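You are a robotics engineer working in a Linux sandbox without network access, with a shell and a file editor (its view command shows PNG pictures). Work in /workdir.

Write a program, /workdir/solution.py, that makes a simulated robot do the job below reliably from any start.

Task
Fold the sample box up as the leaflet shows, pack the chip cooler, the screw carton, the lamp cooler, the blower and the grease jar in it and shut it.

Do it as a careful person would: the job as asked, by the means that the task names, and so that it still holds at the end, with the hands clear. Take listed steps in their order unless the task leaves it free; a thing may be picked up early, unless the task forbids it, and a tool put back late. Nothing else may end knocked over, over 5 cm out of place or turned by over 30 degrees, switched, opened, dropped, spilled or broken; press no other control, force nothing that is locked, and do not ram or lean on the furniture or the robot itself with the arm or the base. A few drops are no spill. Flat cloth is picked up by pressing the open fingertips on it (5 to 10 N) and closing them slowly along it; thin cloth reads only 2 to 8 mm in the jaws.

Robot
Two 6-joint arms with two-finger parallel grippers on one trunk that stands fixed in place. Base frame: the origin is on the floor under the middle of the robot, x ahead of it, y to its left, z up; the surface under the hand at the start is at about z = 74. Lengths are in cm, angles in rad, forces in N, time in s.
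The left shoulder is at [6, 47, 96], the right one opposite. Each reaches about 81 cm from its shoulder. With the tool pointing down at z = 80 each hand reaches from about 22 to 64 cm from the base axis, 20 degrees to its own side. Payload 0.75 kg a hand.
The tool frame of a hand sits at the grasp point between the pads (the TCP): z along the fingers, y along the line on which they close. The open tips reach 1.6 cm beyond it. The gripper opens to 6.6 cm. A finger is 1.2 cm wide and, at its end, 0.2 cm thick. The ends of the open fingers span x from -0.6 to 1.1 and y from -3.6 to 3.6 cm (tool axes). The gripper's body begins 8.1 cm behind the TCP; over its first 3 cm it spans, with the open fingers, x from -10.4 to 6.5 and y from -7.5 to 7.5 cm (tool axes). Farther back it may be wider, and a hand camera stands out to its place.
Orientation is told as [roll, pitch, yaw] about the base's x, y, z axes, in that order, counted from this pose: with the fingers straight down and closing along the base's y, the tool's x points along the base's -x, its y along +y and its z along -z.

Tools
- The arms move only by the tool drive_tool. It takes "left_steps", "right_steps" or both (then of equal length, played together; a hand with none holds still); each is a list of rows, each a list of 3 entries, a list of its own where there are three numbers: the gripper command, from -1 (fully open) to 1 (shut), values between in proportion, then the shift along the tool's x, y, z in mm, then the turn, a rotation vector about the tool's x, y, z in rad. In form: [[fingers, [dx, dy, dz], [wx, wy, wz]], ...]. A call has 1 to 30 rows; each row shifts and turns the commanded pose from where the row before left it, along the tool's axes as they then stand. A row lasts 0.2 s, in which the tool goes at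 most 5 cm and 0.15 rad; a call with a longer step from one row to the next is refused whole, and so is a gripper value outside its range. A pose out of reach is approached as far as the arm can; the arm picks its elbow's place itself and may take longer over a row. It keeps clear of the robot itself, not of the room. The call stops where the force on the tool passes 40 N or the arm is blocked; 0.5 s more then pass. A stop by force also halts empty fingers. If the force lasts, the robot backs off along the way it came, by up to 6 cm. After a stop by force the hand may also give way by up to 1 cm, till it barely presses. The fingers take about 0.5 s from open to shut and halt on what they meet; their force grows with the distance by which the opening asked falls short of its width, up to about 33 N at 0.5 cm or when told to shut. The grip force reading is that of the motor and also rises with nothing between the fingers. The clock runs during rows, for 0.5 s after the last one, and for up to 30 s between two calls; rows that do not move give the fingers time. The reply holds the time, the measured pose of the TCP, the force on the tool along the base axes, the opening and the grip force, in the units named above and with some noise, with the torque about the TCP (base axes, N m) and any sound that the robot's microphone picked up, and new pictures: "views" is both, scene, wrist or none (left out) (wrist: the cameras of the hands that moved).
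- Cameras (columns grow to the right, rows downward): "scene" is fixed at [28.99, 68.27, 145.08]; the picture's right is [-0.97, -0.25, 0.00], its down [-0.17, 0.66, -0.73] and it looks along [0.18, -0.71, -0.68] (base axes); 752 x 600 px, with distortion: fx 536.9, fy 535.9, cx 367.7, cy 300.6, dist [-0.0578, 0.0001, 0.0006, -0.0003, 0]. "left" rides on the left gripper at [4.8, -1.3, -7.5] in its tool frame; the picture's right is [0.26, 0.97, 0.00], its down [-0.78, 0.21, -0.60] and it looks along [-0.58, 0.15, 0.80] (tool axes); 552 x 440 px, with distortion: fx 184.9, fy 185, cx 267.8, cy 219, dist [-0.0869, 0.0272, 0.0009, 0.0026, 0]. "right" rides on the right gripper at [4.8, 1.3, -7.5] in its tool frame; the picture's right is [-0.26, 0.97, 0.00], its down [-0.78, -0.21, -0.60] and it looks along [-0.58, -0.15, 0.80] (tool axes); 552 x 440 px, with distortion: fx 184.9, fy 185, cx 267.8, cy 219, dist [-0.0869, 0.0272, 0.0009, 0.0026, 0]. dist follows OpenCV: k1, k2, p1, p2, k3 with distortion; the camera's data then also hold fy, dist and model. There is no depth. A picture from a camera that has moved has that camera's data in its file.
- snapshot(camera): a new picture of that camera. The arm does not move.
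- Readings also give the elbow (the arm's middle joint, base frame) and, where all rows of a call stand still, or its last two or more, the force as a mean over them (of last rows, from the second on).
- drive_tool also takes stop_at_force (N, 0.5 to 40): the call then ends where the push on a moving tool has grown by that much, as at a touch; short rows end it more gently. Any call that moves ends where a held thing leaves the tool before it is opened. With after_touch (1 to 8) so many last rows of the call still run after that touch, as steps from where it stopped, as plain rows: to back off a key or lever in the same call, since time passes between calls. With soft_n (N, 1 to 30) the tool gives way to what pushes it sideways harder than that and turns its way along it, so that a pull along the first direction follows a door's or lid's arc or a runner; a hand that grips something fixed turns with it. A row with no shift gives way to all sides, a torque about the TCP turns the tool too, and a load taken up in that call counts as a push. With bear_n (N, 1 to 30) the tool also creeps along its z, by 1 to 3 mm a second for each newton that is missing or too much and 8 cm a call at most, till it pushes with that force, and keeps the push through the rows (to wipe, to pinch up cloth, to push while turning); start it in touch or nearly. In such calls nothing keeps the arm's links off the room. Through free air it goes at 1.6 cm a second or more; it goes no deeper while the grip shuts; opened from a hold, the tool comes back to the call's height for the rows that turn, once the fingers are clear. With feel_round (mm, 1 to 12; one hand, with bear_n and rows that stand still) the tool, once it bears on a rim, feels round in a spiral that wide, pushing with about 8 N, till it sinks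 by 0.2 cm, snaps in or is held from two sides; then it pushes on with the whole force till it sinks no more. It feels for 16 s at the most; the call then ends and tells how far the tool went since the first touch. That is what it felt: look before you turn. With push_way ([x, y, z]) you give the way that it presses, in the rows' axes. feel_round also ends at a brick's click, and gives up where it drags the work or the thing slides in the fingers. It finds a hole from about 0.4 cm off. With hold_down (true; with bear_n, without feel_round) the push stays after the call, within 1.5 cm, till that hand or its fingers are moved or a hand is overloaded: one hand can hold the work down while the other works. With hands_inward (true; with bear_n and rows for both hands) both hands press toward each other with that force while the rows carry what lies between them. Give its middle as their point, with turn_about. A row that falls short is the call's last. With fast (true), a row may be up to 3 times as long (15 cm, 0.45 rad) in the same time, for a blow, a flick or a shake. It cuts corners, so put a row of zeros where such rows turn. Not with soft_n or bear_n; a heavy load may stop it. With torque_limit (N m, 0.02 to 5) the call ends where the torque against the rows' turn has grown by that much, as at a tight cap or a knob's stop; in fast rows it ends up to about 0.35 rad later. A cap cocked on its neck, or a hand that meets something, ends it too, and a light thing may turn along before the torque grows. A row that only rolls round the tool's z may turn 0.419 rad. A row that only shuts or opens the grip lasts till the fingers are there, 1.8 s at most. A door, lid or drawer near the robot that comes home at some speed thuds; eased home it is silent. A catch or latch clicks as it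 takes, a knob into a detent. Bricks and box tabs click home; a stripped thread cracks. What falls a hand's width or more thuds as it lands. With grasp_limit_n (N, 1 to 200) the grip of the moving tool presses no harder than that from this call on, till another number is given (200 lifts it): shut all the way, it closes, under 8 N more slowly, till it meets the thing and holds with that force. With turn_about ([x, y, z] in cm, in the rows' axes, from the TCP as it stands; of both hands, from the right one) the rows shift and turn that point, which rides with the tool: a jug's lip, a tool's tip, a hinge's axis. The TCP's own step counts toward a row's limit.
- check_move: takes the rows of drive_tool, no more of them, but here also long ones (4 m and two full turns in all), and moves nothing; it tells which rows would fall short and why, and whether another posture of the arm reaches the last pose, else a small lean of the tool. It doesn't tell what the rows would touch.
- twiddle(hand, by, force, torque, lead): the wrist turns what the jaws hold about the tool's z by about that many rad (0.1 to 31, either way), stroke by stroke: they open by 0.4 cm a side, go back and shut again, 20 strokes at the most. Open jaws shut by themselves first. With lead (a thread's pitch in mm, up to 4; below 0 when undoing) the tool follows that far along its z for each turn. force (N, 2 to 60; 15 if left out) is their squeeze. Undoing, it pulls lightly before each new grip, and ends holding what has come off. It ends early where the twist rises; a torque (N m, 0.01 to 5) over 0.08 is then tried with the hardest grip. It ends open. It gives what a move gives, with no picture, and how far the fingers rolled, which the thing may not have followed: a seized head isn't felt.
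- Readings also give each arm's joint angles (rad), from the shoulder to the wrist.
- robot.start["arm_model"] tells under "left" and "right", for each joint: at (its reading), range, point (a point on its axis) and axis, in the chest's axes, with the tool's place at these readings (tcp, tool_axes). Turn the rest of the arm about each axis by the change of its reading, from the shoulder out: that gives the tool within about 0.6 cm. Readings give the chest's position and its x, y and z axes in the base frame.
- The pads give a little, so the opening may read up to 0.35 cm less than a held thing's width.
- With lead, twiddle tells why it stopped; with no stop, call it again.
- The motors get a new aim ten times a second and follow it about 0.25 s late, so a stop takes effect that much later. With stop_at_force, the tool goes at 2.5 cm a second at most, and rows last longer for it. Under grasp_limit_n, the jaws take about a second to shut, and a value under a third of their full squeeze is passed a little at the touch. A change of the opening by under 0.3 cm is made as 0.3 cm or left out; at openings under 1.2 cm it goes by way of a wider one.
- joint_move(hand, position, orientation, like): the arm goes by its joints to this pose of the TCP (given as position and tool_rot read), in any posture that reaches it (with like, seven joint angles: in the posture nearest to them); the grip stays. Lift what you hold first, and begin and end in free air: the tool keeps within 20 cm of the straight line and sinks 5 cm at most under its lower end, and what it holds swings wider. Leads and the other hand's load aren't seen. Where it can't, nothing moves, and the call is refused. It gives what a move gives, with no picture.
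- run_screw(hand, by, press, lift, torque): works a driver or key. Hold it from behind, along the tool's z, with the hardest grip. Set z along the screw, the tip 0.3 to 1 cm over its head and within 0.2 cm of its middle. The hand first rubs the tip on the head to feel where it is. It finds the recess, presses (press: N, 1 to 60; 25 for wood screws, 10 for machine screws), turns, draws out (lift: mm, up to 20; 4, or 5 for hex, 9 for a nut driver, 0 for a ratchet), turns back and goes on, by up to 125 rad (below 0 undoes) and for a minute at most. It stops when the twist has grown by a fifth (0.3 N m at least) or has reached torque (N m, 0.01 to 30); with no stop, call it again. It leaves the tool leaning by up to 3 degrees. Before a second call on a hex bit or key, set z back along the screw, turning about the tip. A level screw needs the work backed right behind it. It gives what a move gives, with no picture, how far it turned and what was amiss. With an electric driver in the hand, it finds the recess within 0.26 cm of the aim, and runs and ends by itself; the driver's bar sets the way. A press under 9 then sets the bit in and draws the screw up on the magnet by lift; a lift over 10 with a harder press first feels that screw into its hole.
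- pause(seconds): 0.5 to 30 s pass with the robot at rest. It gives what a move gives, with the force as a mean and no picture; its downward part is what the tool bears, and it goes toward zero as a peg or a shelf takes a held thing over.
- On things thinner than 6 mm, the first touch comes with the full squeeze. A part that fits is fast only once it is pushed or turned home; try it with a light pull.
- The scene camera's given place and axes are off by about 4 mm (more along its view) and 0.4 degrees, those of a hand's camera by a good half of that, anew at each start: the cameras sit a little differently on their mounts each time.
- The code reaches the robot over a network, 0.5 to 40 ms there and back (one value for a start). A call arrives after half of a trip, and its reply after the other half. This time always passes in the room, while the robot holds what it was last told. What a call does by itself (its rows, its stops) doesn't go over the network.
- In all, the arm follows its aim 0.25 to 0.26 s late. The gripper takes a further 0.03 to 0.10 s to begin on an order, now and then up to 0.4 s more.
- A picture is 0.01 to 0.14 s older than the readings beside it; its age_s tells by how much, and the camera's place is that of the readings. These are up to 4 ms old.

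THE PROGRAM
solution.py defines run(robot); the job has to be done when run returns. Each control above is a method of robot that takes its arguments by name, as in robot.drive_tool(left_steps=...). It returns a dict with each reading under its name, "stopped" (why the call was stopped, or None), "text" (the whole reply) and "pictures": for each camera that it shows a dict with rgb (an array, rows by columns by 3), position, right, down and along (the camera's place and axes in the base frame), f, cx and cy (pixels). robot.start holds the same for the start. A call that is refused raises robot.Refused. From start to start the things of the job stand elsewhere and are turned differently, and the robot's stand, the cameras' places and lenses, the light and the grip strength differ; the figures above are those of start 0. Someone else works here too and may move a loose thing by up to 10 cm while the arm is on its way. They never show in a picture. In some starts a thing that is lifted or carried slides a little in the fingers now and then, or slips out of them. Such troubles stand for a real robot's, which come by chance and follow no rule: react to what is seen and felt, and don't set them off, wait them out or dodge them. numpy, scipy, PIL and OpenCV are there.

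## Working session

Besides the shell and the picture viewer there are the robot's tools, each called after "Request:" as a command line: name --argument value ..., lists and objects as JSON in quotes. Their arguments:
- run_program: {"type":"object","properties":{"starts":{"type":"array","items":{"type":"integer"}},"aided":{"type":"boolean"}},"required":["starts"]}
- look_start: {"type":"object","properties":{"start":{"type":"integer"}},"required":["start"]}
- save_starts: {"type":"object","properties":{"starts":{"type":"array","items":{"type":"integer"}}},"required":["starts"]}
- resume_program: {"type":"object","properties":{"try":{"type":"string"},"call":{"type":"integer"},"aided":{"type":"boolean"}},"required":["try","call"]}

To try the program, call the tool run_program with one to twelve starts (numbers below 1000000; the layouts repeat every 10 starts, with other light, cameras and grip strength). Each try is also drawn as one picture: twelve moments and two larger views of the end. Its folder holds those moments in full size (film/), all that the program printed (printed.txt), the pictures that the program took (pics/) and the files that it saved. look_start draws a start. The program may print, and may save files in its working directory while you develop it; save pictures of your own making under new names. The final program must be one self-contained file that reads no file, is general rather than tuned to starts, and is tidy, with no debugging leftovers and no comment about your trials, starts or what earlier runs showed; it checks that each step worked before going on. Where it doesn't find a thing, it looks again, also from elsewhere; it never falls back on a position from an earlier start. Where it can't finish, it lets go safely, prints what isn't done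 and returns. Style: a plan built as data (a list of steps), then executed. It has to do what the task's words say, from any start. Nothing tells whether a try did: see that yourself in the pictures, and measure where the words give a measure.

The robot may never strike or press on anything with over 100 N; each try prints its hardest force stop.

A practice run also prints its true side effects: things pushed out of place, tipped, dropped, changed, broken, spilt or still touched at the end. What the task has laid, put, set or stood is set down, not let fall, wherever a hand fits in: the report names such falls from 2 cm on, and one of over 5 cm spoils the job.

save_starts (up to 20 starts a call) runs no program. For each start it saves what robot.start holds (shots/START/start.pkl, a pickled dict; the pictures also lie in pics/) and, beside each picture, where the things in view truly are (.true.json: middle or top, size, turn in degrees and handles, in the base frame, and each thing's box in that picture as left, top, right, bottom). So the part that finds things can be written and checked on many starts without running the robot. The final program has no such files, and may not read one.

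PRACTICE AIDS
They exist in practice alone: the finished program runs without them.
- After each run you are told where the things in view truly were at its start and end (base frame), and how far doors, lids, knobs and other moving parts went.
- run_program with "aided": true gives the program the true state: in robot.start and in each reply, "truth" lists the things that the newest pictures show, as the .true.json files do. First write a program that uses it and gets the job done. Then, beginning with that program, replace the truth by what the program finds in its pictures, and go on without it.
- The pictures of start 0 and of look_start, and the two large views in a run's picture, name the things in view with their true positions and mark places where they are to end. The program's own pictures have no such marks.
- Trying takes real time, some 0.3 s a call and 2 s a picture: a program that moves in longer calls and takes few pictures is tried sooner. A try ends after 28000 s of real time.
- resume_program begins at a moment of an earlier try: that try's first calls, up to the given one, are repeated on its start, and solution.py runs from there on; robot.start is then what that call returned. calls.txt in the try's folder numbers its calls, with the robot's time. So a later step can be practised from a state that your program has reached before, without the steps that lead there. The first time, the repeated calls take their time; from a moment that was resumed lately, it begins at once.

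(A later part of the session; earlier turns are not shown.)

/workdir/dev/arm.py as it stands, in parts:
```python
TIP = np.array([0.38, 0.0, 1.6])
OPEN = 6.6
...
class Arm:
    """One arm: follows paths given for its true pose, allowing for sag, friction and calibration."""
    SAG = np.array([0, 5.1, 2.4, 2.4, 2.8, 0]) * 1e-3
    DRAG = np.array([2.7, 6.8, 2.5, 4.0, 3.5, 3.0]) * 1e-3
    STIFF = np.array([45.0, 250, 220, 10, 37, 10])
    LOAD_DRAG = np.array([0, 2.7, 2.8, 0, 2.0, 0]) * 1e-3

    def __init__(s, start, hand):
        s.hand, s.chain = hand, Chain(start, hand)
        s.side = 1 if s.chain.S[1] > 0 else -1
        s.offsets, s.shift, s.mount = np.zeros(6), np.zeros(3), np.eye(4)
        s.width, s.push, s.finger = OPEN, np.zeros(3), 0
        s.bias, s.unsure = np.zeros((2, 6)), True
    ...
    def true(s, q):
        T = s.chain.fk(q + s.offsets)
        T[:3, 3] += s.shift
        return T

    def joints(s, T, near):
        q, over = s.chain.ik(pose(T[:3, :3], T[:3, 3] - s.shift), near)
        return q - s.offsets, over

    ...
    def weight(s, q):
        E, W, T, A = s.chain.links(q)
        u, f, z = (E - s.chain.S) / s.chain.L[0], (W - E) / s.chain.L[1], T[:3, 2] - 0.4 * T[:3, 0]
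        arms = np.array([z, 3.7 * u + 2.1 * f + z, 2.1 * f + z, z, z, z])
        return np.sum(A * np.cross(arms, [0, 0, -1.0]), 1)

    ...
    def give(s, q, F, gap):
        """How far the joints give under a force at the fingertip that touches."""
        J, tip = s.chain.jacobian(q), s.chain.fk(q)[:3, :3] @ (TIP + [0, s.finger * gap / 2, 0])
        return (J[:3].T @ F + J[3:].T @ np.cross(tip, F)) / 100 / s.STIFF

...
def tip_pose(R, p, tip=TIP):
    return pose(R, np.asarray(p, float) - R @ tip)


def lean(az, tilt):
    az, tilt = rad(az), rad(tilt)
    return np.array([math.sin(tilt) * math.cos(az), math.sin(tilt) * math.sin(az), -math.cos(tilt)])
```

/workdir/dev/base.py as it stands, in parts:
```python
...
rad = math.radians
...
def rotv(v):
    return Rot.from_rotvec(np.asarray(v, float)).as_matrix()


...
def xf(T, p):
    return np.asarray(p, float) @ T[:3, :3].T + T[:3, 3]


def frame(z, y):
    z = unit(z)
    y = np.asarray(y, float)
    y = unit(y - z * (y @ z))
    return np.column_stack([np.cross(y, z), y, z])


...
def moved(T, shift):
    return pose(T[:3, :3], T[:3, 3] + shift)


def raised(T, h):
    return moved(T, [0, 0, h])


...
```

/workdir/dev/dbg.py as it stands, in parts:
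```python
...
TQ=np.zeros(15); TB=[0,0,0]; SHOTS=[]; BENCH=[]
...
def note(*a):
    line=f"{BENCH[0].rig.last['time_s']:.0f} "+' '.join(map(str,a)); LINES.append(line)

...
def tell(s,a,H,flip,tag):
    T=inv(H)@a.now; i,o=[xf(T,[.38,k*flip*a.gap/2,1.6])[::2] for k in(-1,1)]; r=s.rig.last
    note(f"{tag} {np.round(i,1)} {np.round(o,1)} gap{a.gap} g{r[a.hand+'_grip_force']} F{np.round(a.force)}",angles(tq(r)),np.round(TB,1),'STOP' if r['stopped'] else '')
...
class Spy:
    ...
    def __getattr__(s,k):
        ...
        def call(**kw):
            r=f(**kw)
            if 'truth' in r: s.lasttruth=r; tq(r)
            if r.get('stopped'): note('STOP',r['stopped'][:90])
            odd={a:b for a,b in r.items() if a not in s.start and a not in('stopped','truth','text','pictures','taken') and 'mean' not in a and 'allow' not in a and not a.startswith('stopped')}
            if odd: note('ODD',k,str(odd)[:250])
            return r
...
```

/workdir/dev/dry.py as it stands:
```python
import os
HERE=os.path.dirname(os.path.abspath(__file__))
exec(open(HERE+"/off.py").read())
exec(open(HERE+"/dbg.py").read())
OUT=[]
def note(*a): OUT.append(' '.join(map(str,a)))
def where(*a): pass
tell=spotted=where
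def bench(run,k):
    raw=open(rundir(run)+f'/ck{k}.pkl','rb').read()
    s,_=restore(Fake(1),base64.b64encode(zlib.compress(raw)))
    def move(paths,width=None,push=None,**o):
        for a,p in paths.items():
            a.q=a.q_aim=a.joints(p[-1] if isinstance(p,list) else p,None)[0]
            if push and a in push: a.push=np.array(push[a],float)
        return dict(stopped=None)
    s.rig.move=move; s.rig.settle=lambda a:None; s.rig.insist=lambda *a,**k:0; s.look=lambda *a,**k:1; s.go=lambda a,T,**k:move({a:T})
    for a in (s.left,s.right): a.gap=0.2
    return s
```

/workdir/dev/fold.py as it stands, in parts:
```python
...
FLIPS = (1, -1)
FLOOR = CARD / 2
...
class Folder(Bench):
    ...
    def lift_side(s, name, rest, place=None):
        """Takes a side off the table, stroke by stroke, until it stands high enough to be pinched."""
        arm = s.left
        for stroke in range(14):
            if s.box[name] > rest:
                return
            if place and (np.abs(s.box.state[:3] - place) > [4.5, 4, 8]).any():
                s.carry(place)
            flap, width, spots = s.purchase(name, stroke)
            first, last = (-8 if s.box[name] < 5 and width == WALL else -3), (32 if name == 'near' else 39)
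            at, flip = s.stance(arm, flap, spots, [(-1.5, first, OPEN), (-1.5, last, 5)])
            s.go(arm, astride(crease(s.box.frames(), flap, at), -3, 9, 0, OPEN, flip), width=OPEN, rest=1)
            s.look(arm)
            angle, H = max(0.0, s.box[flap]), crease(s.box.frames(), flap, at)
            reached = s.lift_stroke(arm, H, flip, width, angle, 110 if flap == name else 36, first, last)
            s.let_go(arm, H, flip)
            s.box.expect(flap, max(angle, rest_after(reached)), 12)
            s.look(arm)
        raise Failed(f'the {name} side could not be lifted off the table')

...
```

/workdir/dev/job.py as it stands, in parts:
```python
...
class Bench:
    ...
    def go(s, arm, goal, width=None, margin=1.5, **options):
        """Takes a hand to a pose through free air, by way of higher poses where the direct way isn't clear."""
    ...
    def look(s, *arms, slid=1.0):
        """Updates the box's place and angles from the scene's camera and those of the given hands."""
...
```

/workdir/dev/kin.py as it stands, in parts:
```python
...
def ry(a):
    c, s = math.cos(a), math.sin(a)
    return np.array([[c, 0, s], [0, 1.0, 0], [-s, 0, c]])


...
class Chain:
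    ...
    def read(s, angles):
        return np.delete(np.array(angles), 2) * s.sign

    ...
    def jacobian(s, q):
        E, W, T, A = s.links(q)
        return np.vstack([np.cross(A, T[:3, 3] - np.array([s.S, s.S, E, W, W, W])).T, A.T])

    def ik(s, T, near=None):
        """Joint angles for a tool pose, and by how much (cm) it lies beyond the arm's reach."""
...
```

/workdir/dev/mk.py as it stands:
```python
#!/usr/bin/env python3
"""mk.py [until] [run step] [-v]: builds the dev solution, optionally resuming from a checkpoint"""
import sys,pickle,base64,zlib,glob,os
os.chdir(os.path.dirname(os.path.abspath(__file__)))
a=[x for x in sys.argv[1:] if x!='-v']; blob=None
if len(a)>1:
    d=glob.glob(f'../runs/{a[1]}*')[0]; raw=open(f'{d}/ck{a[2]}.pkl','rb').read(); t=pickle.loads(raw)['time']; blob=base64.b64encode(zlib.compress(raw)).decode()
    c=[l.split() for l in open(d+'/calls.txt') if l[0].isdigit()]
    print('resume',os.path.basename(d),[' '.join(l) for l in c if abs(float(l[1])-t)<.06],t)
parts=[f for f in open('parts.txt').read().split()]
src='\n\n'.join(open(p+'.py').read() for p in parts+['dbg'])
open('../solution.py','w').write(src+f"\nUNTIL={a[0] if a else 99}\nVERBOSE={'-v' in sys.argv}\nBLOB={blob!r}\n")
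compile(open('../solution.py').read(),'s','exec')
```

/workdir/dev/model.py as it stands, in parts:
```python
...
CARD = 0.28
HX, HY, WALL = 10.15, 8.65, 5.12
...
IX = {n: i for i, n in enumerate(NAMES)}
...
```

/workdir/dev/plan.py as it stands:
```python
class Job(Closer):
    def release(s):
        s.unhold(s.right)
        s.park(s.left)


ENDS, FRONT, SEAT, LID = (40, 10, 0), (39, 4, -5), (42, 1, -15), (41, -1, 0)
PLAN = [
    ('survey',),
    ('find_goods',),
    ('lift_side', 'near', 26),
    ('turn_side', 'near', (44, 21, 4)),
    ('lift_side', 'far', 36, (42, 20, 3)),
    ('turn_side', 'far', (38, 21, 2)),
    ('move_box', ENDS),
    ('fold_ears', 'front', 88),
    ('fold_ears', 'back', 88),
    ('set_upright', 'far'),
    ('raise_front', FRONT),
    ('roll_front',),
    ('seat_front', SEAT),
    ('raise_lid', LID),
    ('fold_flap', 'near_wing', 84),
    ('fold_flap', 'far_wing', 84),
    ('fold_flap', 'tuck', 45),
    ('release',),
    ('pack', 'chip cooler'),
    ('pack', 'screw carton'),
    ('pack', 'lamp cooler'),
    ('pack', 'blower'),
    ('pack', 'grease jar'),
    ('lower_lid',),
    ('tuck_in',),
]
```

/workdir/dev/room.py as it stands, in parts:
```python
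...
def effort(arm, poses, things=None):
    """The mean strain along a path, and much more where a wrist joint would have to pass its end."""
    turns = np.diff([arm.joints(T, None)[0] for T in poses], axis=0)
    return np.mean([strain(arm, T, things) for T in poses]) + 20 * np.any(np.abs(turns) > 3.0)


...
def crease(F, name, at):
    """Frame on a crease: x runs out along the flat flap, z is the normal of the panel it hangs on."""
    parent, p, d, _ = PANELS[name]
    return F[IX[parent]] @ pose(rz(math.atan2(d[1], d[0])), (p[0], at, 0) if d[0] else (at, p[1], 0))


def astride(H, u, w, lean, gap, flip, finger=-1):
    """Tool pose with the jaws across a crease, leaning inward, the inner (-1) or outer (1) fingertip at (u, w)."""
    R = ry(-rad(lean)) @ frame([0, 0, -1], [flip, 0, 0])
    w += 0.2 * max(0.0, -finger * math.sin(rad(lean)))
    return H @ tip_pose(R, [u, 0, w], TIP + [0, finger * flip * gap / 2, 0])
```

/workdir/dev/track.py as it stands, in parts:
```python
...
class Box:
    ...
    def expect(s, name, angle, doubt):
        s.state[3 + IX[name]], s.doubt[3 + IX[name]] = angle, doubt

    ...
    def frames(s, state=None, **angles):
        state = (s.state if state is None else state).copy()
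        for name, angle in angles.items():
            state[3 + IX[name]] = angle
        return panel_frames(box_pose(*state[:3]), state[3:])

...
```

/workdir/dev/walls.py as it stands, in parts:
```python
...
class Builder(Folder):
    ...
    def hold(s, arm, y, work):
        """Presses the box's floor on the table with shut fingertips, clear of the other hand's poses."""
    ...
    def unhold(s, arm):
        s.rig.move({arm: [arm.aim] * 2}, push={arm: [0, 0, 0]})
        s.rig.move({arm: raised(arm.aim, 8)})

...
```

```bash
cd /workdir/dev; cp fold.py old/fold_v1.py; cp walls.py old/walls_v1.py; cp plan.py old/plan_v1.py
python3 - <<'E'
import re
s=open('room.py').read()
s=s.replace('''def astride(H, u, w, lean, gap, flip, finger=-1):
    """Tool pose with the jaws across a crease, leaning inward, the inner (-1) or outer (1) fingertip at (u, w)."""
    R = ry(-rad(lean)) @ frame([0, 0, -1], [flip, 0, 0])
''','''def astride(H, u, w, lean, gap, flip, finger=-1, slant=0):
    """Tool pose with the jaws across a crease, leaning inward, the inner (-1) or outer (1) fingertip at (u, w)."""
    R = ry(-rad(lean)) @ rotv([rad(slant), 0, 0]) @ frame([0, 0, -1], [flip, 0, 0])
    w += 0.55 * abs(math.sin(rad(slant)))
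''')
open('room.py','w').write(s)
E
cat > exp.py <<'E'
def on_side(angle, d):
    """Where a point of a side's outer face lies across its crease, d from it."""
    return (ry(-rad(angle)) @ [d, 0, -FLOOR])[::2]


def sweep_side(s, name, S=7):
    arm = s.left
    def stations(first):
        return [(WALL + 1.2, -FLOOR, first, OPEN)] + [(*on_side(a, WALL), first - a / 8, OPEN) for a in (0, 10, 20, 30, 40)] + \
            [(2.5, 2.7, -20, OPEN), (*on_side(68, 2.7), -22, 5), (*on_side(76, 2.7), -14, 2.5), (*on_side(85, 2.7), -5, CARD)]
    def poses(at, flip, slant, first):
        H = crease(s.box.frames(), name, at)
        return [astride(H, *st, flip, 1, slant) for st in stations(first)]
    things = s.things([name, name + '_front', name + '_back'])
    def cost(o):
        return 3 * effort(arm, poses(*o)[::3], things) + 0.02 * (o[0] - 4) ** 2 + (o[2] / 20) ** 2 + (o[3] + 12) / 6
    best = min([(at, flip, slant, first) for at in (0, 3, 6) for flip in FLIPS for slant in (-12, 0, 12) for first in (-7, -12)], key=cost)
    note('sweep', best, round(cost(best), 1))
    s.go(arm, raised(poses(*best)[0], 8), width=OPEN, rest=1)
    s.hold(s.right, -5.0, poses(*best)[::3])
    for attempt in range(3):
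        s.go(arm, raised(poses(*best)[0], 5), width=OPEN, rest=1)
        s.look(arm, slid=0.5)
        P, flip, H = poses(*best), best[1], crease(s.box.frames(), name, best[0])
        arm.finger = flip
        s.rig.move({arm: raised(P[0], 1.0)}, free=True)
        s.rig.move({arm: P[0]}, speed=0.4)
        s.rig.move({arm: [P[0]] * 2}, push={arm: [0, 0, -6]})
        tell(s, arm, H, flip, 'down')
        s.rig.move({arm: P[1]}, speed=0.3, push={arm: -S * H[:3, 0] + [0, 0, -4]})
        tell(s, arm, H, flip, 'edge')
        s.rig.move({arm: [P[1]] * 2}, push={arm: -S * H[:3, 0]})
        tell(s, arm, H, flip, 'free')
        s.rig.move({arm: P[2:4]}, speed=0.4, push={arm: -S * (H[:3, 0] + [0, 0, 0.3])})
        tell(s, arm, H, flip, 'a20')
        if TQ[IX[name]] > 8:
            break
        s.rig.move({arm: raised(P[3], 2)}, push={arm: [0, 0, 0]})
    s.rig.move({arm: P[4:6]}, speed=0.5, push={arm: -2 * (H[:3, 0] + [0, 0, 0.8])})
    tell(s, arm, H, flip, 'a40')
    s.rig.move({arm: P[6:]}, width=[OPEN, 5, 2.5, 0], speed=0.8, rest=2, push={arm: [0, 0, 0]})
    arm.finger = 0
    tell(s, arm, H, flip, 'pinch')
    s.box.expect(name, 85, 8)
    s.unhold(s.right)
Job.sweep_side=sweep_side
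PLAN=[('survey',),('find_goods',),('sweep_side','near')]
E
echo "base kin cam model arm see track goods room job fold walls lid pack shut plan exp" > parts.txt; ./mk.py 3 077_start0 2
```

```text
resume 077_start0 ['45 105.8 s drive_tool'] 105.8
```

Request:
resume_program --try "077_start0" --call 45 --aided true

```text
start 0: the program ran to its end; ended at 161 s after 47 calls; force stops 4, the hardest at 40 N; side effects: none; picture: runs/078_start0/film.png
truly, at the start (base frame, cm): sample box middle [41.3, 3.5, 74.1], turned 4.0 degrees; chip cooler middle [34.8, -24.4, 75.2], turned -83.0 degrees; sample box inside top [41.3, 3.7, 74.3], turned 4.0 degrees; screw carton middle [39.9, -33.1, 75.1], turned -101.0 degrees; lamp cooler middle [47.6, -24.3, 75.2], turned -84.0 degrees; blower middle [55.8, -20.5, 75.0], turned -103.0 degrees; grease jar middle [53.2, -37.1, 75.4], turned -64.0 degrees; sample box left side middle [28.6, 2.6, 74.1], turned to 0.0 degrees (shut 90.0, open 0.0); sample box front wall middle [42.1, -7.7, 74.1], turned to -0.0 degrees (shut 90.0, open 0.0); sample box left front ear middle [29.4, -8.6, 74.1], turned to -0.0 degrees (shut 90.0, open 0.0); sample box back wall middle [40.6, 14.7, 74.1], turned to -0.0 degrees (shut 90.0, open 0.0); sample box left back ear middle [27.9, 13.8, 74.1], turned to 0.0 degrees (shut 90.0, open 0.0); sample box wall top middle [42.3, -10.6, 74.1], turned to -0.0 degrees (shut 90.0, open 0.0); sample box inner wall middle [42.5, -13.4, 74.1], turned to -0.0 degrees (shut 90.0, open 0.0); sample box right side middle [54.0, 4.4, 74.1], turned to 0.0 degrees (shut 90.0, open 0.0); sample box right front ear middle [54.8, -6.9, 74.1], turned to -0.0 degrees (shut 90.0, open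 0.0)
truly, at the end (base frame, cm): sample box middle [44.4, 2.6, 74.2], turned -3.0 degrees; chip cooler middle [34.8, -24.4, 75.2], turned -83.0 degrees; sample box inside top [44.4, 2.7, 74.3], turned -3.0 degrees; screw carton middle [39.9, -33.1, 75.1], turned -101.0 degrees; lamp cooler middle [47.6, -24.3, 75.2], turned -84.0 degrees; blower middle [55.8, -20.5, 75.0], turned -103.0 degrees; grease jar middle [53.2, -37.1, 75.4], turned -64.0 degrees; sample box left side middle [31.9, 3.3, 75.3], turned to 26.3 degrees (shut 90.0, open 0.0); sample box left front ear middle [31.3, -7.9, 75.3], turned to 0.0 degrees (shut 90.0, open 0.0); sample box front wall middle [43.7, -8.6, 74.2], turned to 0.0 degrees (shut 90.0, open 0.0); sample box left back ear middle [32.6, 14.5, 75.3], turned to 0.1 degrees (shut 90.0, open 0.0); sample box wall top middle [43.5, -11.5, 74.2], turned to -0.0 degrees (shut 90.0, open 0.0); sample box inner wall middle [43.3, -14.4, 74.2], turned to -0.0 degrees (shut 90.0, open 0.0); sample box back wall middle [45.1, 13.8, 74.2], turned to -0.0 degrees (shut 90.0, open 0.0); sample box right side middle [57.1, 1.8, 74.2], turned to 0.0 degrees (shut 90.0, open 0.0); sample box right front ear middle [56.4, -9.4, 74.2], turned to 0.0 degrees (shut 90.0, open 0.0)
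truly, parts that move: sample box left side turns from 90 (shut) to 0 (open) degrees: 0 at the start, 0 to 56.4 on the way, 26.3 at the end; sample box front wall turns from 90 (shut) to 0 (open) degrees: -0 at the start, -0 to 0.1 on the way, 0 at the end; sample box left front ear turns from 90 (shut) to 0 (open) degrees: -0 at the start, -0 to -0 on the way, 0 at the end; sample box back wall turns from 90 (shut) to 0 (open) degrees: -0 at the start, -0 to -0 on the way, -0 at the end; sample box left back ear turns from 90 (shut) to 0 (open) degrees: 0 at the start, 0 to 0.1 on the way, 0.1 at the end; sample box wall top turns from 90 (shut) to 0 (open) degrees: -0 at the start, -0 to -0 on the way, -0 at the end; sample box inner wall turns from 90 (shut) to 0 (open) degrees: -0 at the start, -0 to -0 on the way, -0 at the end; sample box right side turns from 90 (shut) to 0 (open) degrees: 0 at the start, 0 to 0 on the way, 0 at the end
```

```bash
cd /workdir/dev; ./n
```

```text
/workdir/runs/078_start0
106 == 2 sweep_side near
106 sweep (0, -1, 0, -7) 3.6
111 hold right 2.0 tilt 34
116 look#0 485 0.96 [41.1 3.2 4.] | d[-0.2 -0.3 0.] 
120 held r tip[1. -5. 0.5] err[-0. -0. 0.1] gap0.0 g25.9 F[6. 16. 21.] [41.3 3.5 4.] 
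121 look#1 516 1.00 [41. 3.2 3.9] | d[-0.3 -0.3 -0.1] 
125 down [-0.1 0.3] [6.4 -0.6] gap6.6 g0.0 F[1. -2. 3.] [41.3 3.5 4.] 
126 edge [-3.5 0.4] [3. -0.7] gap6.6 g0.2 F[-28. 11. 8.] [43.1 3. -1.] 
127 free [-3.5 0.4] [3. -0.7] gap6.6 g0.2 F[-27. 17. 3.] [43.1 3. -1.] 
129 a20 [-3.5 0.9] [3. -0.5] gap6.6 g0.3 F[-6. -27. -19.] n2 [43.1 3. -1.] 
131 look#2 444 0.86 [42.7 2.7 -1.] | d[-0.4 -0.3 -0.] 
134 down [-0.2 0.3] [6.3 -0.5] gap6.6 g0.0 F[1. -4. 3.] [43.1 3. -1.] 
134 STOP row 4 (left hand)
134 ODD drive_tool {'stops so far': '1, the hardest at 40 N'}
136 ODD drive_tool {'stops so far': '1, the hardest at 40 N'}
137 edge [-1.7 0.3] [4.8 -0.6] gap6.6 g0.0 F[2. -8. -0.] [43.1 3. -1.] 
137 ODD drive_tool {'stops so far': '1, the hardest at 40 N'}
138 free [-1.9 0.4] [4.7 -0.5] gap6.6 g0.8 F[-28. 7. -14.] [43.1 3. -1.] 
138 STOP row 6 (left hand)
138 ODD drive_tool {'stops so far': '2, the hardest at 40 N'}
140 ODD drive_tool {'stops so far': '2, the hardest at 40 N'}
141 a20 [-1.7 0.6] [4.8 -0.6] gap6.6 g0.1 F[3. -6. -0.] [43.1 3. -1.] 
141 ODD drive_tool {'stops so far': '2, the hardest at 40 N'}
142 ODD joint_move {'stops so far': '2, the hardest at 40 N'}
143 ODD drive_tool {'stops so far': '2, the hardest at 40 N'}
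144 look#3 468 0.96 [42.8 2.6 -0.8] | d[-0.3 -0.3 0.2] n2
144 ODD drive_tool {'stops so far': '2, the hardest at 40 N'}
145 ODD drive_tool {'stops so far': '2, the hardest at 40 N'}
146 ODD drive_tool {'stops so far': '2, the hardest at 40 N'}
147 down [-0.1 0.3] [6.5 -0.5] gap6.6 g0.1 F[-0. -1. 4.] n2 [43.1 2.9 -1.] 
147 STOP row 4 (left hand)
147 ODD drive_tool {'stops so far': '3, the hardest at 40 N'}
149 ODD drive_tool {'stops so far': '3, the hardest at 40 N'}
150 edge [-1.6 0.3] [4.9 -0.5] gap6.6 g0.0 F[3. -7. -0.] n2 [43.1 2.9 -1.] 
150 STOP row 2 (left hand)
150 ODD drive_tool {'stops so far': '4, the hardest at 40 N'}
151 ODD drive_tool {'stops so far': '4, the hardest at 40 N'}
152 free [-1.6 0.4] [4.9 -0.5] gap6.6 g0.0 F[4. -8. 0.] n2 [43.1 2.9 -1.] 
152 ODD drive_tool {'stops so far': '4, the hardest at 40 N'}
154 a20 [-5.3 4.6] [1.1 2.9] gap6.6 g0.1 F[0. -15. -4.] n56 [44.4 2.5 -3.] 
154 ODD drive_tool {'stops so far': '4, the hardest at 40 N'}
156 a40 [-4.3 5.8] [2.1 4.1] gap6.6 g0.1 F[-0. 2. -7.] n26 [44.4 2.5 -3.] 
156 ODD drive_tool {'stops so far': '4, the hardest at 40 N'}
158 pinch [-0.1 4.] [-0.1 4.] gap0.0 g24.9 F[-9. 14. 1.] n26 [44.4 2.5 -3.] 
158 ODD drive_tool {'stops so far': '4, the hardest at 40 N'}
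159 ODD drive_tool {'stops so far': '4, the hardest at 40 N'}
```

```bash
cd /workdir/dev; cat > /tmp/a.py <<'E'
import sys; sys.path.insert(0,'/workdir/dev')
from dry import *
s=bench('077_start0',2); a=s.left
H=crease(s.box.frames(),'near',0); T=astride(H,5.12,-.14,-7,6.6,-1,1); q=a.joints(T,None)[0]; print(q)
for fin in (0,-1,1):
  a.finger=fin
  for F in np.eye(3)*7:
    dq=a.give(q,F,6.6); tip=TIP+[0,fin*3.3,0]
    print(fin,F,np.round(dq,3),xf(a.true(q+dq),tip)-xf(a.true(q),tip))
print(a.weight(q))
E
python3 /tmp/a.py; grep -n "" ../runs/078_start0/calls.txt | sed -n '50,75p'
```

```text
[-1.15  0.76  1.44  0.14  0.86  0.2 ]
0 [7. 0. 0.] [ 0.07 -0.   -0.01  0.11 -0.01  0.  ] [5.01 1.87 0.57]
0 [0. 7. 0.] [0.04 0.01 0.01 0.04 0.04 0.  ] [ 1.64  2.34 -0.44]
0 [0. 0. 7.] [ 0.   -0.01 -0.01  0.01 -0.    0.  ] [ 0.48 -0.54  0.95]
-1 [7. 0. 0.] [ 0.07 -0.   -0.01  0.11 -0.01 -0.  ] [5.09 1.87 0.28]
-1 [0. 7. 0.] [0.03 0.01 0.01 0.05 0.04 0.02] [ 1.67  2.4  -0.48]
-1 [0. 0. 7.] [ 0.   -0.01 -0.01 -0.01 -0.   -0.  ] [ 0.18 -0.61  0.87]
1 [7. 0. 0.] [ 0.07 -0.   -0.01  0.11 -0.01  0.01] [4.93 1.84 0.85]
1 [0. 7. 0.] [ 0.04  0.01  0.01  0.02  0.04 -0.02] [ 1.59  2.52 -0.46]
1 [0. 0. 7.] [ 0.   -0.01 -0.01  0.03 -0.    0.  ] [ 0.77 -0.54  1.12]
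[0.   5.18 2.16 0.01 0.46 0.05]
50:50 116.4 s snapshot
51:51 116.5 s snapshot
52:52 118.0 s drive_tool
53:53 119.1 s drive_tool
54:54 120.2 s drive_tool
55:55 121.3 s drive_tool
56:56 121.3 s snapshot
57:57 121.4 s snapshot
58:58 122.8 s drive_tool
59:59 124.0 s drive_tool
60:60 124.9 s drive_tool
61:61 126.2 s drive_tool
62:62 127.2 s drive_tool
63:63 129.0 s drive_tool
64:64 129.9 s drive_tool
65:65 130.8 s drive_tool
66:66 130.8 s snapshot
67:67 130.9 s snapshot
68:68 132.2 s drive_tool
69:69 133.3 s drive_tool
70:70 134.2 s drive_tool
71:71 135.8 s drive_tool
72:72 136.9 s drive_tool
73:73 137.8 s drive_tool
74:74 139.7 s drive_tool
75:75 140.9 s drive_tool
```

```bash
cd /workdir/dev; cp exp.py /tmp/exp_sweep.py; cat >> exp.py <<'E'
def probe(s):
    arm=s.left; H=crease(s.box.frames(),'near_wing',23)
    for flip,roll in ((-1,0),):
        T=tip_pose(frame(lean(0,0),[-1,0,0]),[26.5,-22,73])
        T=tip_pose(frame(lean(0,0),[-1,0,0]),[26.5,42,73])
        for y in (-14,42):
            T=tip_pose(frame(lean(0,0),[0,1,0]),[26.5,y,73])
            s.go(arm,raised(T,8),width=0); s.rig.move({arm:T},rest=2)
            def log(tag):
                r=s.rig.last; J=arm.chain.jacobian(arm.q); tau=J[:3].T@arm.force/100+J[3:].T@np.array(r['left_torque']); qc=arm.chain.ik(arm.cmd,arm.q)[0]
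                note(tag,np.round(xf(arm.now,TIP),2),'cmd-read',np.round(xf(arm.cmd,TIP)-xf(arm.read,TIP),2),'F',np.round(arm.force),'tau',np.round(tau,2),'dq',np.round((arm.q-qc)*1e3))
            log('0')
            for d in (1,2,2.5,3,3.5,4,3,2):
                if s.rig.move({arm:moved(T,[d,0,0])},speed=.5,rest=2)['stopped']: break
                log(d)
            s.rig.move({arm:[T,raised(T,8)]})
Job.probe=probe
PLAN=[('survey',),('find_goods',),('probe',)]
E
sed -i "s/'stopped','truth','text','pictures','taken')/'stopped','truth','text','pictures','taken','stops so far')/" dbg.py; ./mk.py 3 077_start0 2
```

```text
resume 077_start0 ['45 105.8 s drive_tool'] 105.8
```

Request:
resume_program --try "077_start0" --call 45 --aided true

```text
start 0: the program ran to its end; ended at 129 s after 14 calls; force stops 1, the hardest at 40 N; side effects: none; picture: runs/079_start0/film.png
truly, at the start (base frame, cm): sample box middle [41.3, 3.5, 74.1], turned 4.0 degrees; chip cooler middle [34.8, -24.4, 75.2], turned -83.0 degrees; sample box inside top [41.3, 3.7, 74.3], turned 4.0 degrees; screw carton middle [39.9, -33.1, 75.1], turned -101.0 degrees; lamp cooler middle [47.6, -24.3, 75.2], turned -84.0 degrees; blower middle [55.8, -20.5, 75.0], turned -103.0 degrees; grease jar middle [53.2, -37.1, 75.4], turned -64.0 degrees; sample box left side middle [28.6, 2.6, 74.1], turned to 0.0 degrees (shut 90.0, open 0.0); sample box front wall middle [42.1, -7.7, 74.1], turned to -0.0 degrees (shut 90.0, open 0.0); sample box left front ear middle [29.4, -8.6, 74.1], turned to -0.0 degrees (shut 90.0, open 0.0); sample box back wall middle [40.6, 14.7, 74.1], turned to -0.0 degrees (shut 90.0, open 0.0); sample box left back ear middle [27.9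, 13.8, 74.1], turned to 0.0 degrees (shut 90.0, open 0.0); sample box wall top middle [42.3, -10.6, 74.1], turned to -0.0 degrees (shut 90.0, open 0.0); sample box inner wall middle [42.5, -13.4, 74.1], turned to -0.0 degrees (shut 90.0, open 0.0); sample box right side middle [54.0, 4.4, 74.1], turned to 0.0 degrees (shut 90.0, open 0.0); sample box right front ear middle [54.8, -6.9, 74.1], turned to -0.0 degrees (shut 90.0, open 0.0)
truly, at the end (base frame, cm): sample box middle [42.0, 3.8, 74.2], turned 5.0 degrees; chip cooler middle [34.8, -24.4, 75.2], turned -83.0 degrees; sample box inside top [42.0, 4.0, 74.3], turned 5.0 degrees; screw carton middle [39.9, -33.1, 75.1], turned -101.0 degrees; lamp cooler middle [47.6, -24.3, 75.2], turned -84.0 degrees; blower middle [55.8, -20.5, 75.0], turned -103.0 degrees; grease jar middle [53.2, -37.1, 75.4], turned -64.0 degrees; sample box lid flap middle [39.2, 35.9, 74.1], turned to 0.0 degrees (shut 90.0, open 0.0); sample box left lid wing middle [28.4, 25.0, 74.1], turned to 0.0 degrees (shut 90.0, open 0.0); sample box lid middle [40.1, 25.6, 74.1], turned to 0.0 degrees (shut 90.0, open 0.0); sample box left back ear middle [28.4, 13.8, 74.2], turned to -0.0 degrees (shut 90.0, open 0.0); sample box right lid wing middle [51.7, 27.0, 74.2], turned to 0.0 degrees (shut 90.0, open 0.0); sample box back wall middle [41.0, 15.0, 74.2], turned to -0.0 degrees (shut 90.0, open 0.0); sample box right back ear middle [53.7, 16.0, 74.2], turned to 0.0 degrees (shut 90.0, open 0.0); sample box inner wall middle [43.4, -13.1, 74.2], turned to -0.0 degrees (shut 90.0, open 0.0); sample box left side middle [29.3, 2.7, 74.2], turned to 0.0 degrees (shut 90.0, open 0.0)
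truly, parts that move: sample box left side turns from 90 (shut) to 0 (open) degrees: 0 at the start, 0 to 0 on the way, 0 at the end; sample box front wall turns from 90 (shut) to 0 (open) degrees: -0 at the start, -0 to -0 on the way, -0 at the end; sample box left front ear turns from 90 (shut) to 0 (open) degrees: -0 at the start, -0 to -0 on the way, -0 at the end; sample box back wall turns from 90 (shut) to 0 (open) degrees: -0 at the start, -0 to -0 on the way, -0 at the end; sample box left back ear turns from 90 (shut) to 0 (open) degrees: 0 at the start, 0 to 0 on the way, -0 at the end; sample box wall top turns from 90 (shut) to 0 (open) degrees: -0 at the start, -0 to -0 on the way, -0 at the end; sample box inner wall turns from 90 (shut) to 0 (open) degrees: -0 at the start, -0 to -0 on the way, -0 at the end; sample box right side turns from 90 (shut) to 0 (open) degrees: 0 at the start, 0 to 0 on the way, 0 at the end
```

```bash
cd /workdir/dev; ./n
```

```text
/workdir/runs/079_start0
106 == 2 probe
112 ODD drive_tool {'left hand out of reach, approached as far as the arm can': 'row 4 (row 4: joint 2 at its end (1 is at the shoulder); short by 1.5 cm and 0.0 rad)'}
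114 0 [25. -10.34 75.51] cmd-read [0.16 -0.39 1.01] F [3. -10. 2.] tau [-0.05 -3. -2.89 -0.01 -1.93 -0.] dq [-0. 1. 31. -0. -17. -0.]
114 ODD drive_tool {'left hand out of reach, approached as far as the arm can': 'row 2 (row 2: joint 2 at its end (1 is at the shoulder); short by 0.5 cm and 0.0 rad)'}
115 ODD drive_tool {'left hand out of reach, approached as far as the arm can': 'row 1 (row 1: joint 2 at its end (1 is at the shoulder); short by 0.6 cm and 0.0 rad)'}
124 0 [26.51 42.09 72.96] cmd-read [-0.05 -0.01 0.] F [3. -2. 6.] tau [-0.3 -1.57 -1.61 0.02 -0.31 0.07] dq [-0. 1. -1. 4. -0. 1.]
125 1 [26.84 42.1 72.91] cmd-read [1.14 -0.15 0.2] F [-20. 2. 17.] tau [-0.59 0.2 7.82 -0.03 3.55 0.05] dq [-2. 0. 23. -10. -0. 7.]
125 STOP row 3 (left hand)
```

```bash
cd /workdir/dev; python3 - <<'E'
s=open('exp.py').read()
s=s.replace("for y in (-14,42):","for y in (5,22):").replace("[26.5,y,73]","[26.0,y,73.3]").replace("for d in (1,2,2.5,3,3.5,4,3,2):","for d in (1,2,2.5,3,3.5,4,4.5,5,5.5,6,7):\n                if arm.force[0]<-25: break")
s=s.replace("s.rig.move({arm:[T,raised(T,8)]})","s.rig.move({arm:T},rest=2); log('back'); s.rig.move({arm:raised(T,8)})")
s=s.replace("'F',np.round(arm.force),","'F',np.round(arm.force),np.round(r['left_torque'],2),")
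open('exp.py','w').write(s)
E
./mk.py 3 077_start7 2
```

```text
resume 077_start7 ['47 115.0 s drive_tool'] 115.0
```

Request:
resume_program --try "077_start7" --call 47 --aided true

```text
start 7: the program ran to its end; ended at 143 s after 20 calls; force stops 1, the hardest at 40 N; side effects: none; picture: runs/080_start7/film.png
truly, at the start (base frame, cm): sample box middle [47.7, 5.3, 74.1], turned -3.0 degrees; chip cooler middle [38.0, -20.7, 75.2], turned -107.0 degrees; sample box inside top [47.7, 5.5, 74.3], turned -3.0 degrees; screw carton middle [40.5, -32.7, 75.1], turned -101.0 degrees; lamp cooler middle [49.4, -21.7, 75.2], turned -74.0 degrees; blower middle [57.9, -20.9, 75.0], turned -125.0 degrees; grease jar middle [64.0, -30.4, 75.4], turned -112.0 degrees; sample box left side middle [35.0, 6.0, 74.1], turned to 0.0 degrees (shut 90.0, open 0.0); sample box left back ear middle [35.6, 17.2, 74.1], turned to 0.0 degrees (shut 90.0, open 0.0); sample box left front ear middle [34.4, -5.2, 74.1], turned to -0.0 degrees (shut 90.0, open 0.0); sample box back wall middle [48.3, 16.5, 74.1], turned to -0.0 degrees (shut 90.0, open 0.0); sample box front wall middle [47.1, -5.9, 74.1], turned to -0.0 degrees (shut 90.0, open 0.0); sample box left lid wing middle [37.3, 28.2, 74.1], turned to 0.0 degrees (shut 90.0, open 0.0); sample box wall top middle [46.9, -8.8, 74.1], turned to -0.0 degrees (shut 90.0, open 0.0); sample box inner wall middle [46.8, -11.6, 74.1], turned to -0.0 degrees (shut 90.0, open 0.0); sample box lid middle [48.9, 27.2, 74.1], turned to 0.0 degrees (shut 90.0, open 0.0)
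truly, at the end (base frame, cm): sample box middle [47.7, 5.3, 74.1], turned -3.0 degrees; chip cooler middle [38.0, -20.7, 75.2], turned -107.0 degrees; sample box inside top [47.7, 5.5, 74.3], turned -3.0 degrees; screw carton middle [40.5, -32.7, 75.1], turned -101.0 degrees; lamp cooler middle [49.4, -21.7, 75.2], turned -74.0 degrees; blower middle [57.9, -20.9, 75.0], turned -125.0 degrees; grease jar middle [64.0, -30.4, 75.4], turned -112.0 degrees; sample box left back ear middle [35.6, 17.2, 74.1], turned to 0.0 degrees (shut 90.0, open 0.0); sample box left lid wing middle [37.3, 28.2, 74.1], turned to 0.0 degrees (shut 90.0, open 0.0); sample box left side middle [35.0, 6.0, 74.1], turned to 0.0 degrees (shut 90.0, open 0.0); sample box back wall middle [48.3, 16.5, 74.1], turned to -0.0 degrees (shut 90.0, open 0.0); sample box lid middle [48.9, 27.2, 74.1], turned to 0.0 degrees (shut 90.0, open 0.0); sample box lid flap middle [49.5, 37.4, 74.1], turned to 0.0 degrees (shut 90.0, open 0.0); sample box left front ear middle [34.4, -5.2, 74.1], turned to -0.0 degrees (shut 90.0, open 0.0); sample box right lid wing middle [60.6, 26.9, 74.1], turned to 0.0 degrees (shut 90.0, open 0.0); sample box front wall middle [47.1, -5.9, 74.1], turned to -0.0 degrees (shut 90.0, open 0.0)
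truly, parts that move: sample box left side turns from 90 (shut) to 0 (open) degrees: 0 at the start, 0 to 0 on the way, 0 at the end; sample box left back ear turns from 90 (shut) to 0 (open) degrees: 0 at the start, 0 to 0 on the way, 0 at the end; sample box left front ear turns from 90 (shut) to 0 (open) degrees: -0 at the start, -0 to -0 on the way, -0 at the end; sample box back wall turns from 90 (shut) to 0 (open) degrees: -0 at the start, -0 to -0 on the way, -0 at the end; sample box front wall turns from 90 (shut) to 0 (open) degrees: -0 at the start, -0 to -0 on the way, -0 at the end; sample box left lid wing turns from 90 (shut) to 0 (open) degrees: 0 at the start, 0 to 0 on the way, 0 at the end; sample box wall top turns from 90 (shut) to 0 (open) degrees: -0 at the start, -0 to -0 on the way, -0 at the end; sample box inner wall turns from 90 (shut) to 0 (open) degrees: -0 at the start, -0 to -0 on the way, -0 at the end
```

```bash
cd /workdir/dev; ./n
```

```text
/workdir/runs/080_start7
115 == 2 probe
122 0 [25.9 5.22 73.18] cmd-read [0.13 -0.3 0.2] F [1. -0. 4.] [0.31 0.13 -0.02] tau [0.42 -1.59 -0.75 0.19 0.24 0.03] dq [-1. 1. 7. 3. 0. -3.]
123 1 [27.05 5.06 73.26] cmd-read [0.39 -0.51 0.49] F [-7. 13. 4.] [-0.27 -0.13 -0.02] tau [-0.24 1.09 4.78 -0.15 2.7 0.01] dq [-4. 2. 17. 4. -5. -8.]
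124 2 [27.45 5.09 73.33] cmd-read [1. -0.54 0.44] F [-12. 16. 7.] [-0.29 -0.17 -0.03] tau [-1.67 0.55 6.01 -0.59 3.72 0.02] dq [-13. -3. 25. -3. -1. -7.]
125 2.5 [27.45 5.08 73.33] cmd-read [1.5 -0.53 0.44] F [-17. 20. 11.] [-0.24 -0.22 0.02] tau [-2.83 0.07 7.36 -0.99 4.85 -0.03] dq [-20. -4. 27. -8. 8. -12.]
126 3 [27.44 5.08 73.33] cmd-read [2. -0.54 0.46] F [-21. 23. 12.] [-0.21 -0.2 0.06] tau [-3.99 0.15 8.63 -1.42 5.76 -0.07] dq [-27. -5. 31. -14. 13. -13.]
126 STOP row 3 (left hand)
130 back [26.52 4.67 74.25] cmd-read [-0.11 -0.58 1.1] F [8. -14. -6.] [0.25 0.17 0.04] tau [0.24 0.09 -4.55 0.07 -2.93 -0.03] dq [8. 29. -12. -1. 16. 6.]
135 0 [26.11 21.88 73.2] cmd-read [-0.07 0.14 0.05] F [2. -1. 6.] [0.26 0.22 0.04] tau [0.24 -1.82 -1.23 0.04 0.03 -0.03] dq [-2. 5. -8. 2. 6. -6.]
137 1 [27.14 21.76 73.23] cmd-read [0.23 -0.13 0.23] F [-7. 8. 4.] [-0.24 -0.24 -0.08] tau [-0.15 0.42 3.62 0.03 1.66 0.07] dq [-3. 6. 2. 1. 1. -4.]
138 2 [27.41 21.79 73.25] cmd-read [0.98 -0.17 0.23] F [-15. 7. 6.] [-0.21 -0.18 -0.03] tau [-2.22 0.97 5.72 -0.71 2.71 0.03] dq [-16. 1. 14. -8. 5. -7.]
139 2.5 [27.42 21.8 73.24] cmd-read [1.48 -0.19 0.24] F [-22. 6. 11.] [-0.2 -0.16 -0.04] tau [-4.32 0.02 6.53 -1.38 3.43 0.04] dq [-24. -2. 21. -18. 7. -2.]
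140 3 [27.41 21.79 73.25] cmd-read [1.99 -0.18 0.25] F [-27. 8. 14.] [-0.21 -0.13 0.] tau [-5.08 0.06 8.54 -1.72 4.59 -0.] dq [-33. -5. 27. -24. 13. -10.]
142 back [25.99 21.91 73.32] cmd-read [0.41 -0.6 1.06] F [7. -8. -8.] [0.22 0.19 0.03] tau [0.25 0.57 -3.29 0.06 -1.74 -0.02] dq [2. 34. -3. -3. 4. 5.]
```

```bash
cd /workdir; grep -l "K\*dq" runs/*/notes.txt; grep -h "K\*dq" runs/*/notes.txt | sed 's/  */ /g' | cut -c1-230 | head -30; grep -n "STIFF" dev/old/*.py dev/an*.py | head
```

```text
runs/029_start1/notes.txt
runs/031_start1/notes.txt
runs/043_start1/notes.txt
285 tau [ 0. 0.45 3.45 -0.04 2.85 0.02] K*dq [ 0.74 -7. 2.87 0.24 -0.35 0.11] g [5.3 2.1 0.3 0.2] way [ 1. 1. -1. -1. -1. 1.] lever [-54. -27.] err [ 17. -21. -9. 19. -0. 14.]
285 tau [ 0.37 -9.79 -7.1 0.1 -1.39 0.06] K*dq [ 0.77 -12.47 0.55 0.29 -0.71 0.1 ] g [5.3 2. 0.3 0.2] way [ 1. 1. -1. -1. -1. 1.] lever [-54. -27.] err [ 18. -3. 3. 13. -11. 13.]
287 tau [ 0.47 -4.62 -6.57 0.16 -3.31 -0.01] K*dq [ 0.93 -4.86 2.15 0.27 -1.08 0.09] g [5.3 2. 0.3 0.2] way [-1. -1. 1. -1. -1. 1.] lever [-53. -26.] err [ 17. -17. 29. 12. -21. 12.]
288 tau [-0.09 -3.03 -5.35 0.27 -2.36 -0.05] K*dq [ 1.06 -0.88 -0.89 0.32 -0.37 0.01] g [4.9 2. 0.1 0.5] way [-1. -1. 1. 1. -1. -1.] lever [-51. -27.] err [ 20. -3. 15. -10. 21. -4.]
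296 tau [-0.3 -0.02 1.93 -0.01 1.74 0.04] K*dq [ 0.77 -6.57 1.38 0.27 -0.37 0.1 ] g [5.3 2.1 0.3 0.2] way [ 1. 1. -1. -1. -1. 1.] lever [-54. -27.] err [ 16. -18. -14. 22. 0. 13.]
296 tau [ -0.19 -11.13 -8.63 -0.08 -1.97 0.11] K*dq [ 0.86 -12.07 -1.05 0.29 -0.73 0.12] g [5.3 2. 0.3 0.2] way [ 1. 1. -1. -1. -1. 1.] lever [-53. -26.] err [ 18. 0. -3. 15. -11. 15.]
298 tau [ 0.58 -4.34 -5.81 0.1 -2.63 -0.03] K*dq [ 1.02 -3.46 -0.28 0.28 -0.79 0.17] g [5.2 2. 0.3 0.2] way [-1. -1. 1. -1. -1. -1.] lever [-52. -26.] err [ 17. -9. 16. 14. -12. 14.]
300 tau [-0.25 -2.34 -4.86 0.23 -2.15 -0.03] K*dq [ 1.18 -0.76 -1.32 0.31 -0.38 0.03] g [4.8 2. 0.1 0.5] way [-1. -1. 1. 1. -1. -1.] lever [-50. -27.] err [ 21. -1. 10. -11. 21. -2.]
284 tau [ 0.1 -0.26 3.44 -0.03 3.07 -0.06] K*dq [-0.03 1.08 2.07 0.01 0.29 -0.05] g [5.3 2. 0.3 0.2] way [ 1. 1. -1. -1. -1. 1.] lever [-53. -26.] err [ 3. 4. -10. -3. 12. -2.]
285 tau [ -0.14 -15.85 -10.35 0.53 -2.19 -0.06] K*dq [ 0.03 -8.93 -2.75 0.08 0.11 -0.02] g [5.3 2. 0.3 0.2] way [ 1. 1. -1. -1. -1. 1.] lever [-53. -26.] err [ 4. 5. -9. -6. 6. 1.]
286 tau [ 0.92 -9.81 -10.23 0. -4.05 -0.04] K*dq [ 0.33 -0.68 -3.76 0.04 -0.2 0.03] g [5.3 2. 0.3 0.2] way [-1. -1. 1. -1. -1. -1.] lever [-53. -26.] err [ 5. -2. 4. -10. -2. 0.]
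288 tau [ 0.92 -8.04 -7.05 0.59 -1.93 -0.02] K*dq [ 0.27 -0.02 -2.76 0.01 0.13 0.06] g [5. 2.1 0.1 0.5] way [-1. -1. 1. 1. -1. -1.] lever [-51. -28.] err [ 4. -1. 8. -44. 28. 1.]
295 tau [ 0.26 0.54 4.7 0.13 3.69 -0.03] K*dq [-0.03 1.01 2.34 0.01 0.19 0.02] g [5.2 2. 0.3 0.2] way [ 1. 1. -1. -1. -1. 1.] lever [-52. -26.] err [ 3. 3. -8. -4. 8. 5.]
296 tau [ -0.25 -11.66 -5. 0.22 0.47 -0.07] K*dq [-0.01 -8.46 -2.95 0.09 0.18 -0.02] g [5.2 2. 0.3 0.2] way [ 1. 1. -1. -1. -1. 1.] lever [-52. -26.] err [ 3. 5. -10. -5. 6. 1.]
298 tau [ 0.95 -9.15 -9.29 0.1 -3.35 -0.02] K*dq [ 0.32 -0.79 -3.25 0.03 -0.42 0.06] g [5.2 2. 0.3 0.2] way [-1. -1. 1. -1. -1. -1.] lever [-52. -26.] err [ 5. -3. 5. -10. -10. 3.]
300 tau [ 0.32 -6.02 -5.22 0.42 -1.61 0.05] K*dq [ 0.25 0.13 -2.54 -0.06 0.09 0.12] g [4.9 2. 0.1 0.5] way [-1. -1. 1. 1. -1. -1.] lever [-51. -27.] err [ 4. -1. 8. -51. 25. 7.]
287 tau [ -0.16 -13.19 -10.95 -0.48 -3. -0.24] K*dq [ 0.08 -5.43 -5.34 -0.12 0.14 -0.06] g [5.2 2. 0.3 0.3] way [-1. -1. 1. 1. -1. -1.] lever [-53. -27.] err [ -0. -3. 5. 7. -9. -10.]
288 tau [ 0.4 -13.23 -12.1 0.09 -3.9 -0.1 ] K*dq [ 0.3 -4.75 -6.97 -0.05 -0.12 0.08] g [5.1 2.1 0.2 0.4] way [-1. -1. 1. 1. -1. -1.] lever [-53. -27.] err [ 5. 1. -1. -9. -2. 4.]
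290 tau [ -1.1 -12.89 -4.73 -0.28 0.87 -0.03] K*dq [-0.23 -6.45 -2.04 -0.05 0.68 0.03] g [5. 2. 0.2 0.4] way [-1. -1. 1. 1. -1. -1.] lever [-51. -27.] err [ -7. -6. 22. -24. 29. -2.]
306 tau [ 0.22 -13.92 -11.77 -0.37 -3.3 -0.27] K*dq [ 0.03 -7.76 -4.11 -0.12 -0.2 -0.06] g [5.2 2. 0.3 0.3] way [-1. -1. 1. 1. -1. -1.] lever [-53. -27.] err [ -1. -7. 14. 9. -21. -10.]
306 tau [ 0.33 -13.53 -13.24 0.17 -4.56 -0.09] K*dq [ 0.29 -5.53 -8.38 -0.06 0.05 0.1 ] g [5.1 2.1 0.2 0.4] way [-1. -1. 1. 1. -1. -1.] lever [-52. -27.] err [ 4. 2. -4. -9. 1. 6.]
309 tau [ -1.92 -12.79 -3.99 -0.25 1.5 0.13] K*dq [-0.47 -7.63 -1.98 -0.07 0.94 0.03] g [5. 2. 0.2 0.4] way [-1. -1. 1. 1. -1. -1.] lever [-51. -26.] err [-12. -6. 26. -28. 35. -1.]
```

```bash
cd /workdir/dev; cat > /tmp/a.py <<'E'
import sys; sys.path.insert(0,'/workdir/dev')
from dry import *
s=bench('077_start7',2); a=s.left; a.finger=0
for K in ([45,250,220,10,37,10],[167,250,250,67,170,20],[167,200,300,67,170,20],[167,167,167,67,67,20],[167,250,220,67,100,20]):
  a.STIFF=np.array(K,float); print(K)
  for p,F in (([27.4,5,73.3],[9,-7,-5]),([27.4,22,73.3],[12,-1,-8]),([26.8,42,73],[23,-4,-11]),([42,5,74],[0,0,-20]),([42,5,74],[7,0,0]),([42,5,74],[0,7,0])):
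    T=tip_pose(frame(lean(0,0),[0,1,0]),p); q=a.joints(T,None)[0]; dq=a.give(q,np.array(F,float),0)
    print('  ',F,np.round(dq*1e3),xf(a.true(q+dq),TIP)-p)
print(s.rig.robot.start['arm_model']['left'])
E
python3 /tmp/a.py
```

```text
[45, 250, 220, 10, 37, 10]
   [9, -7, -5] [ 51.   0. -14.  83. -60.  -3.] [4.19 0.18 0.39]
   [12, -1, -8] [ 62.   3. -13.  97. -49.  -0.] [3.35 0.91 0.14]
   [23, -4, -11] [   8.  -12.  -49.   15. -137.   -2.] [ 5.58 -1.07  1.07]
   [0, 0, -20] [ 0. 44. 25. -9. -2. -0.] [-1.34  1.27 -3.04]
   [7, 0, 0] [ 65.  -4.  -7. 107. -26.  -0.] [4.8  3.25 0.49]
   [0, 7, 0] [56.  5.  8. 88. 32.  3.] [ 2.83  4.04 -0.41]
[167, 250, 250, 67, 170, 20]
   [9, -7, -5] [ 14.   0. -12.  12. -13.  -1.] [ 1.12 -0.3   0.28]
   [12, -1, -8] [ 17.   3. -11.  15. -11.  -0.] [ 1.   -0.06  0.08]
   [23, -4, -11] [  2. -12. -44.   2. -30.  -1.] [ 3.03 -0.66  0.71]
   [0, 0, -20] [ 0. 44. 22. -1. -0. -0.] [-1.18  1.32 -2.96]
   [7, 0, 0] [18. -4. -6. 16. -6. -0.] [1.24 0.54 0.38]
   [0, 7, 0] [15.  5.  7. 13.  7.  1.] [ 0.49  1.09 -0.45]
[167, 200, 300, 67, 170, 20]
   [9, -7, -5] [ 14.   0. -10.  12. -13.  -1.] [ 1.08 -0.22  0.23]
   [12, -1, -8] [ 17.   4.  -9.  15. -11.  -0.] [0.93 0.02 0.03]
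   [23, -4, -11] [  2. -15. -36.   2. -30.  -1.] [ 2.74 -0.59  0.7 ]
   [0, 0, -20] [ 0. 55. 18. -1. -0. -0.] [-1.27  1.44 -3.46]
   [7, 0, 0] [18. -5. -5. 16. -6. -0.] [1.24 0.55 0.41]
   [0, 7, 0] [15.  6.  6. 13.  7.  1.] [ 0.5   1.08 -0.49]
[167, 167, 167, 67, 67, 20]
   [9, -7, -5] [ 14.   0. -18.  12. -33.  -1.] [ 1.44 -0.9   0.44]
   [12, -1, -8] [ 17.   4. -17.  15. -27.  -0.] [ 1.39 -0.5   0.13]
   [23, -4, -11] [  2. -18. -65.   2. -76.  -1.] [ 5.15 -1.17  1.24]
   [0, 0, -20] [ 0. 66. 32. -1. -1. -0.] [-1.78  2.03 -4.39]
   [7, 0, 0] [ 18.  -6.  -9.  16. -14.  -0.] [1.46 0.3  0.58]
   [0, 7, 0] [15.  7. 11. 13. 18.  1.] [ 0.22  1.4  -0.67]
[167, 250, 220, 67, 100, 20]
   [9, -7, -5] [ 14.   0. -14.  12. -22.  -1.] [ 1.25 -0.53  0.32]
   [12, -1, -8] [ 17.   3. -13.  15. -18.  -0.] [ 1.15 -0.23  0.1 ]
   [23, -4, -11] [  2. -12. -49.   2. -51.  -1.] [ 3.75 -0.84  0.82]
   [0, 0, -20] [ 0. 44. 25. -1. -1. -0.] [-1.24  1.4  -3.04]
   [7, 0, 0] [ 18.  -4.  -7.  16. -10.  -0.] [1.32 0.46 0.41]
   [0, 7, 0] [15.  5.  8. 13. 12.  1.] [ 0.4   1.2  -0.48]
{'at': [1.10881, 0.68399, 0.00017, 0.56252, 0.00157, 1.91148, 1.10671], 'range': [[-3.05433, 3.05433], [-1.81514, 1.22173], [0.0, 0.0], [0.03491, 3.10669], [-3.05433, 3.05433], [-1.8326, 2.19911], [-3.05433, 3.05433]], 'point': [[6.0, 47.0, -4.8], [6.0, 47.0, 0.0], [6.0, 47.0, 0.0], [16.51, 25.9, 19.49], [24.96, 8.93, 25.86], [29.18, 0.44, 29.05], [29.09, 0.59, 18.58]], 'axis': [[0.0, 0.0, -1.0], [0.8952, 0.4457, 0.0], [0.0, 0.0, 0.0], [0.8952, 0.4457, 0.0], [-0.4225, 0.8485, -0.3186], [0.8954, 0.4453, -0.0015], [0.0087, -0.0141, 0.9999]], 'slides': [False, False, False, False, False, False, False], 'tcp': [29.02, 0.73, 9.08], 'tool_axes': [[-1.0, 0.0018, 0.0079], [0.0019, 0.9999, 0.0141], [-0.0079, 0.0141, -0.9999]]}
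```

```bash
cd /workdir/dev; sed -i 's/STIFF = np.array(\[45.0, 250, 220, 10, 37, 10\])/STIFF = np.array([167.0, 250, 240, 67, 170, 20])/' arm.py; grep -n STIFF arm.py; cp /tmp/exp_sweep.py exp.py; echo "PLAN=[('survey',),('find_goods',),('lift_side','near',10)]" >> exp.py; sed -i 's/for stroke in range(14):/for stroke in range(5):/' fold.py; ./mk.py 3
```

```text
13:    STIFF = np.array([167.0, 250, 240, 67, 170, 20])
61:        return (J[:3].T @ F + J[3:].T @ np.cross(tip, F)) / 100 / s.STIFF
```

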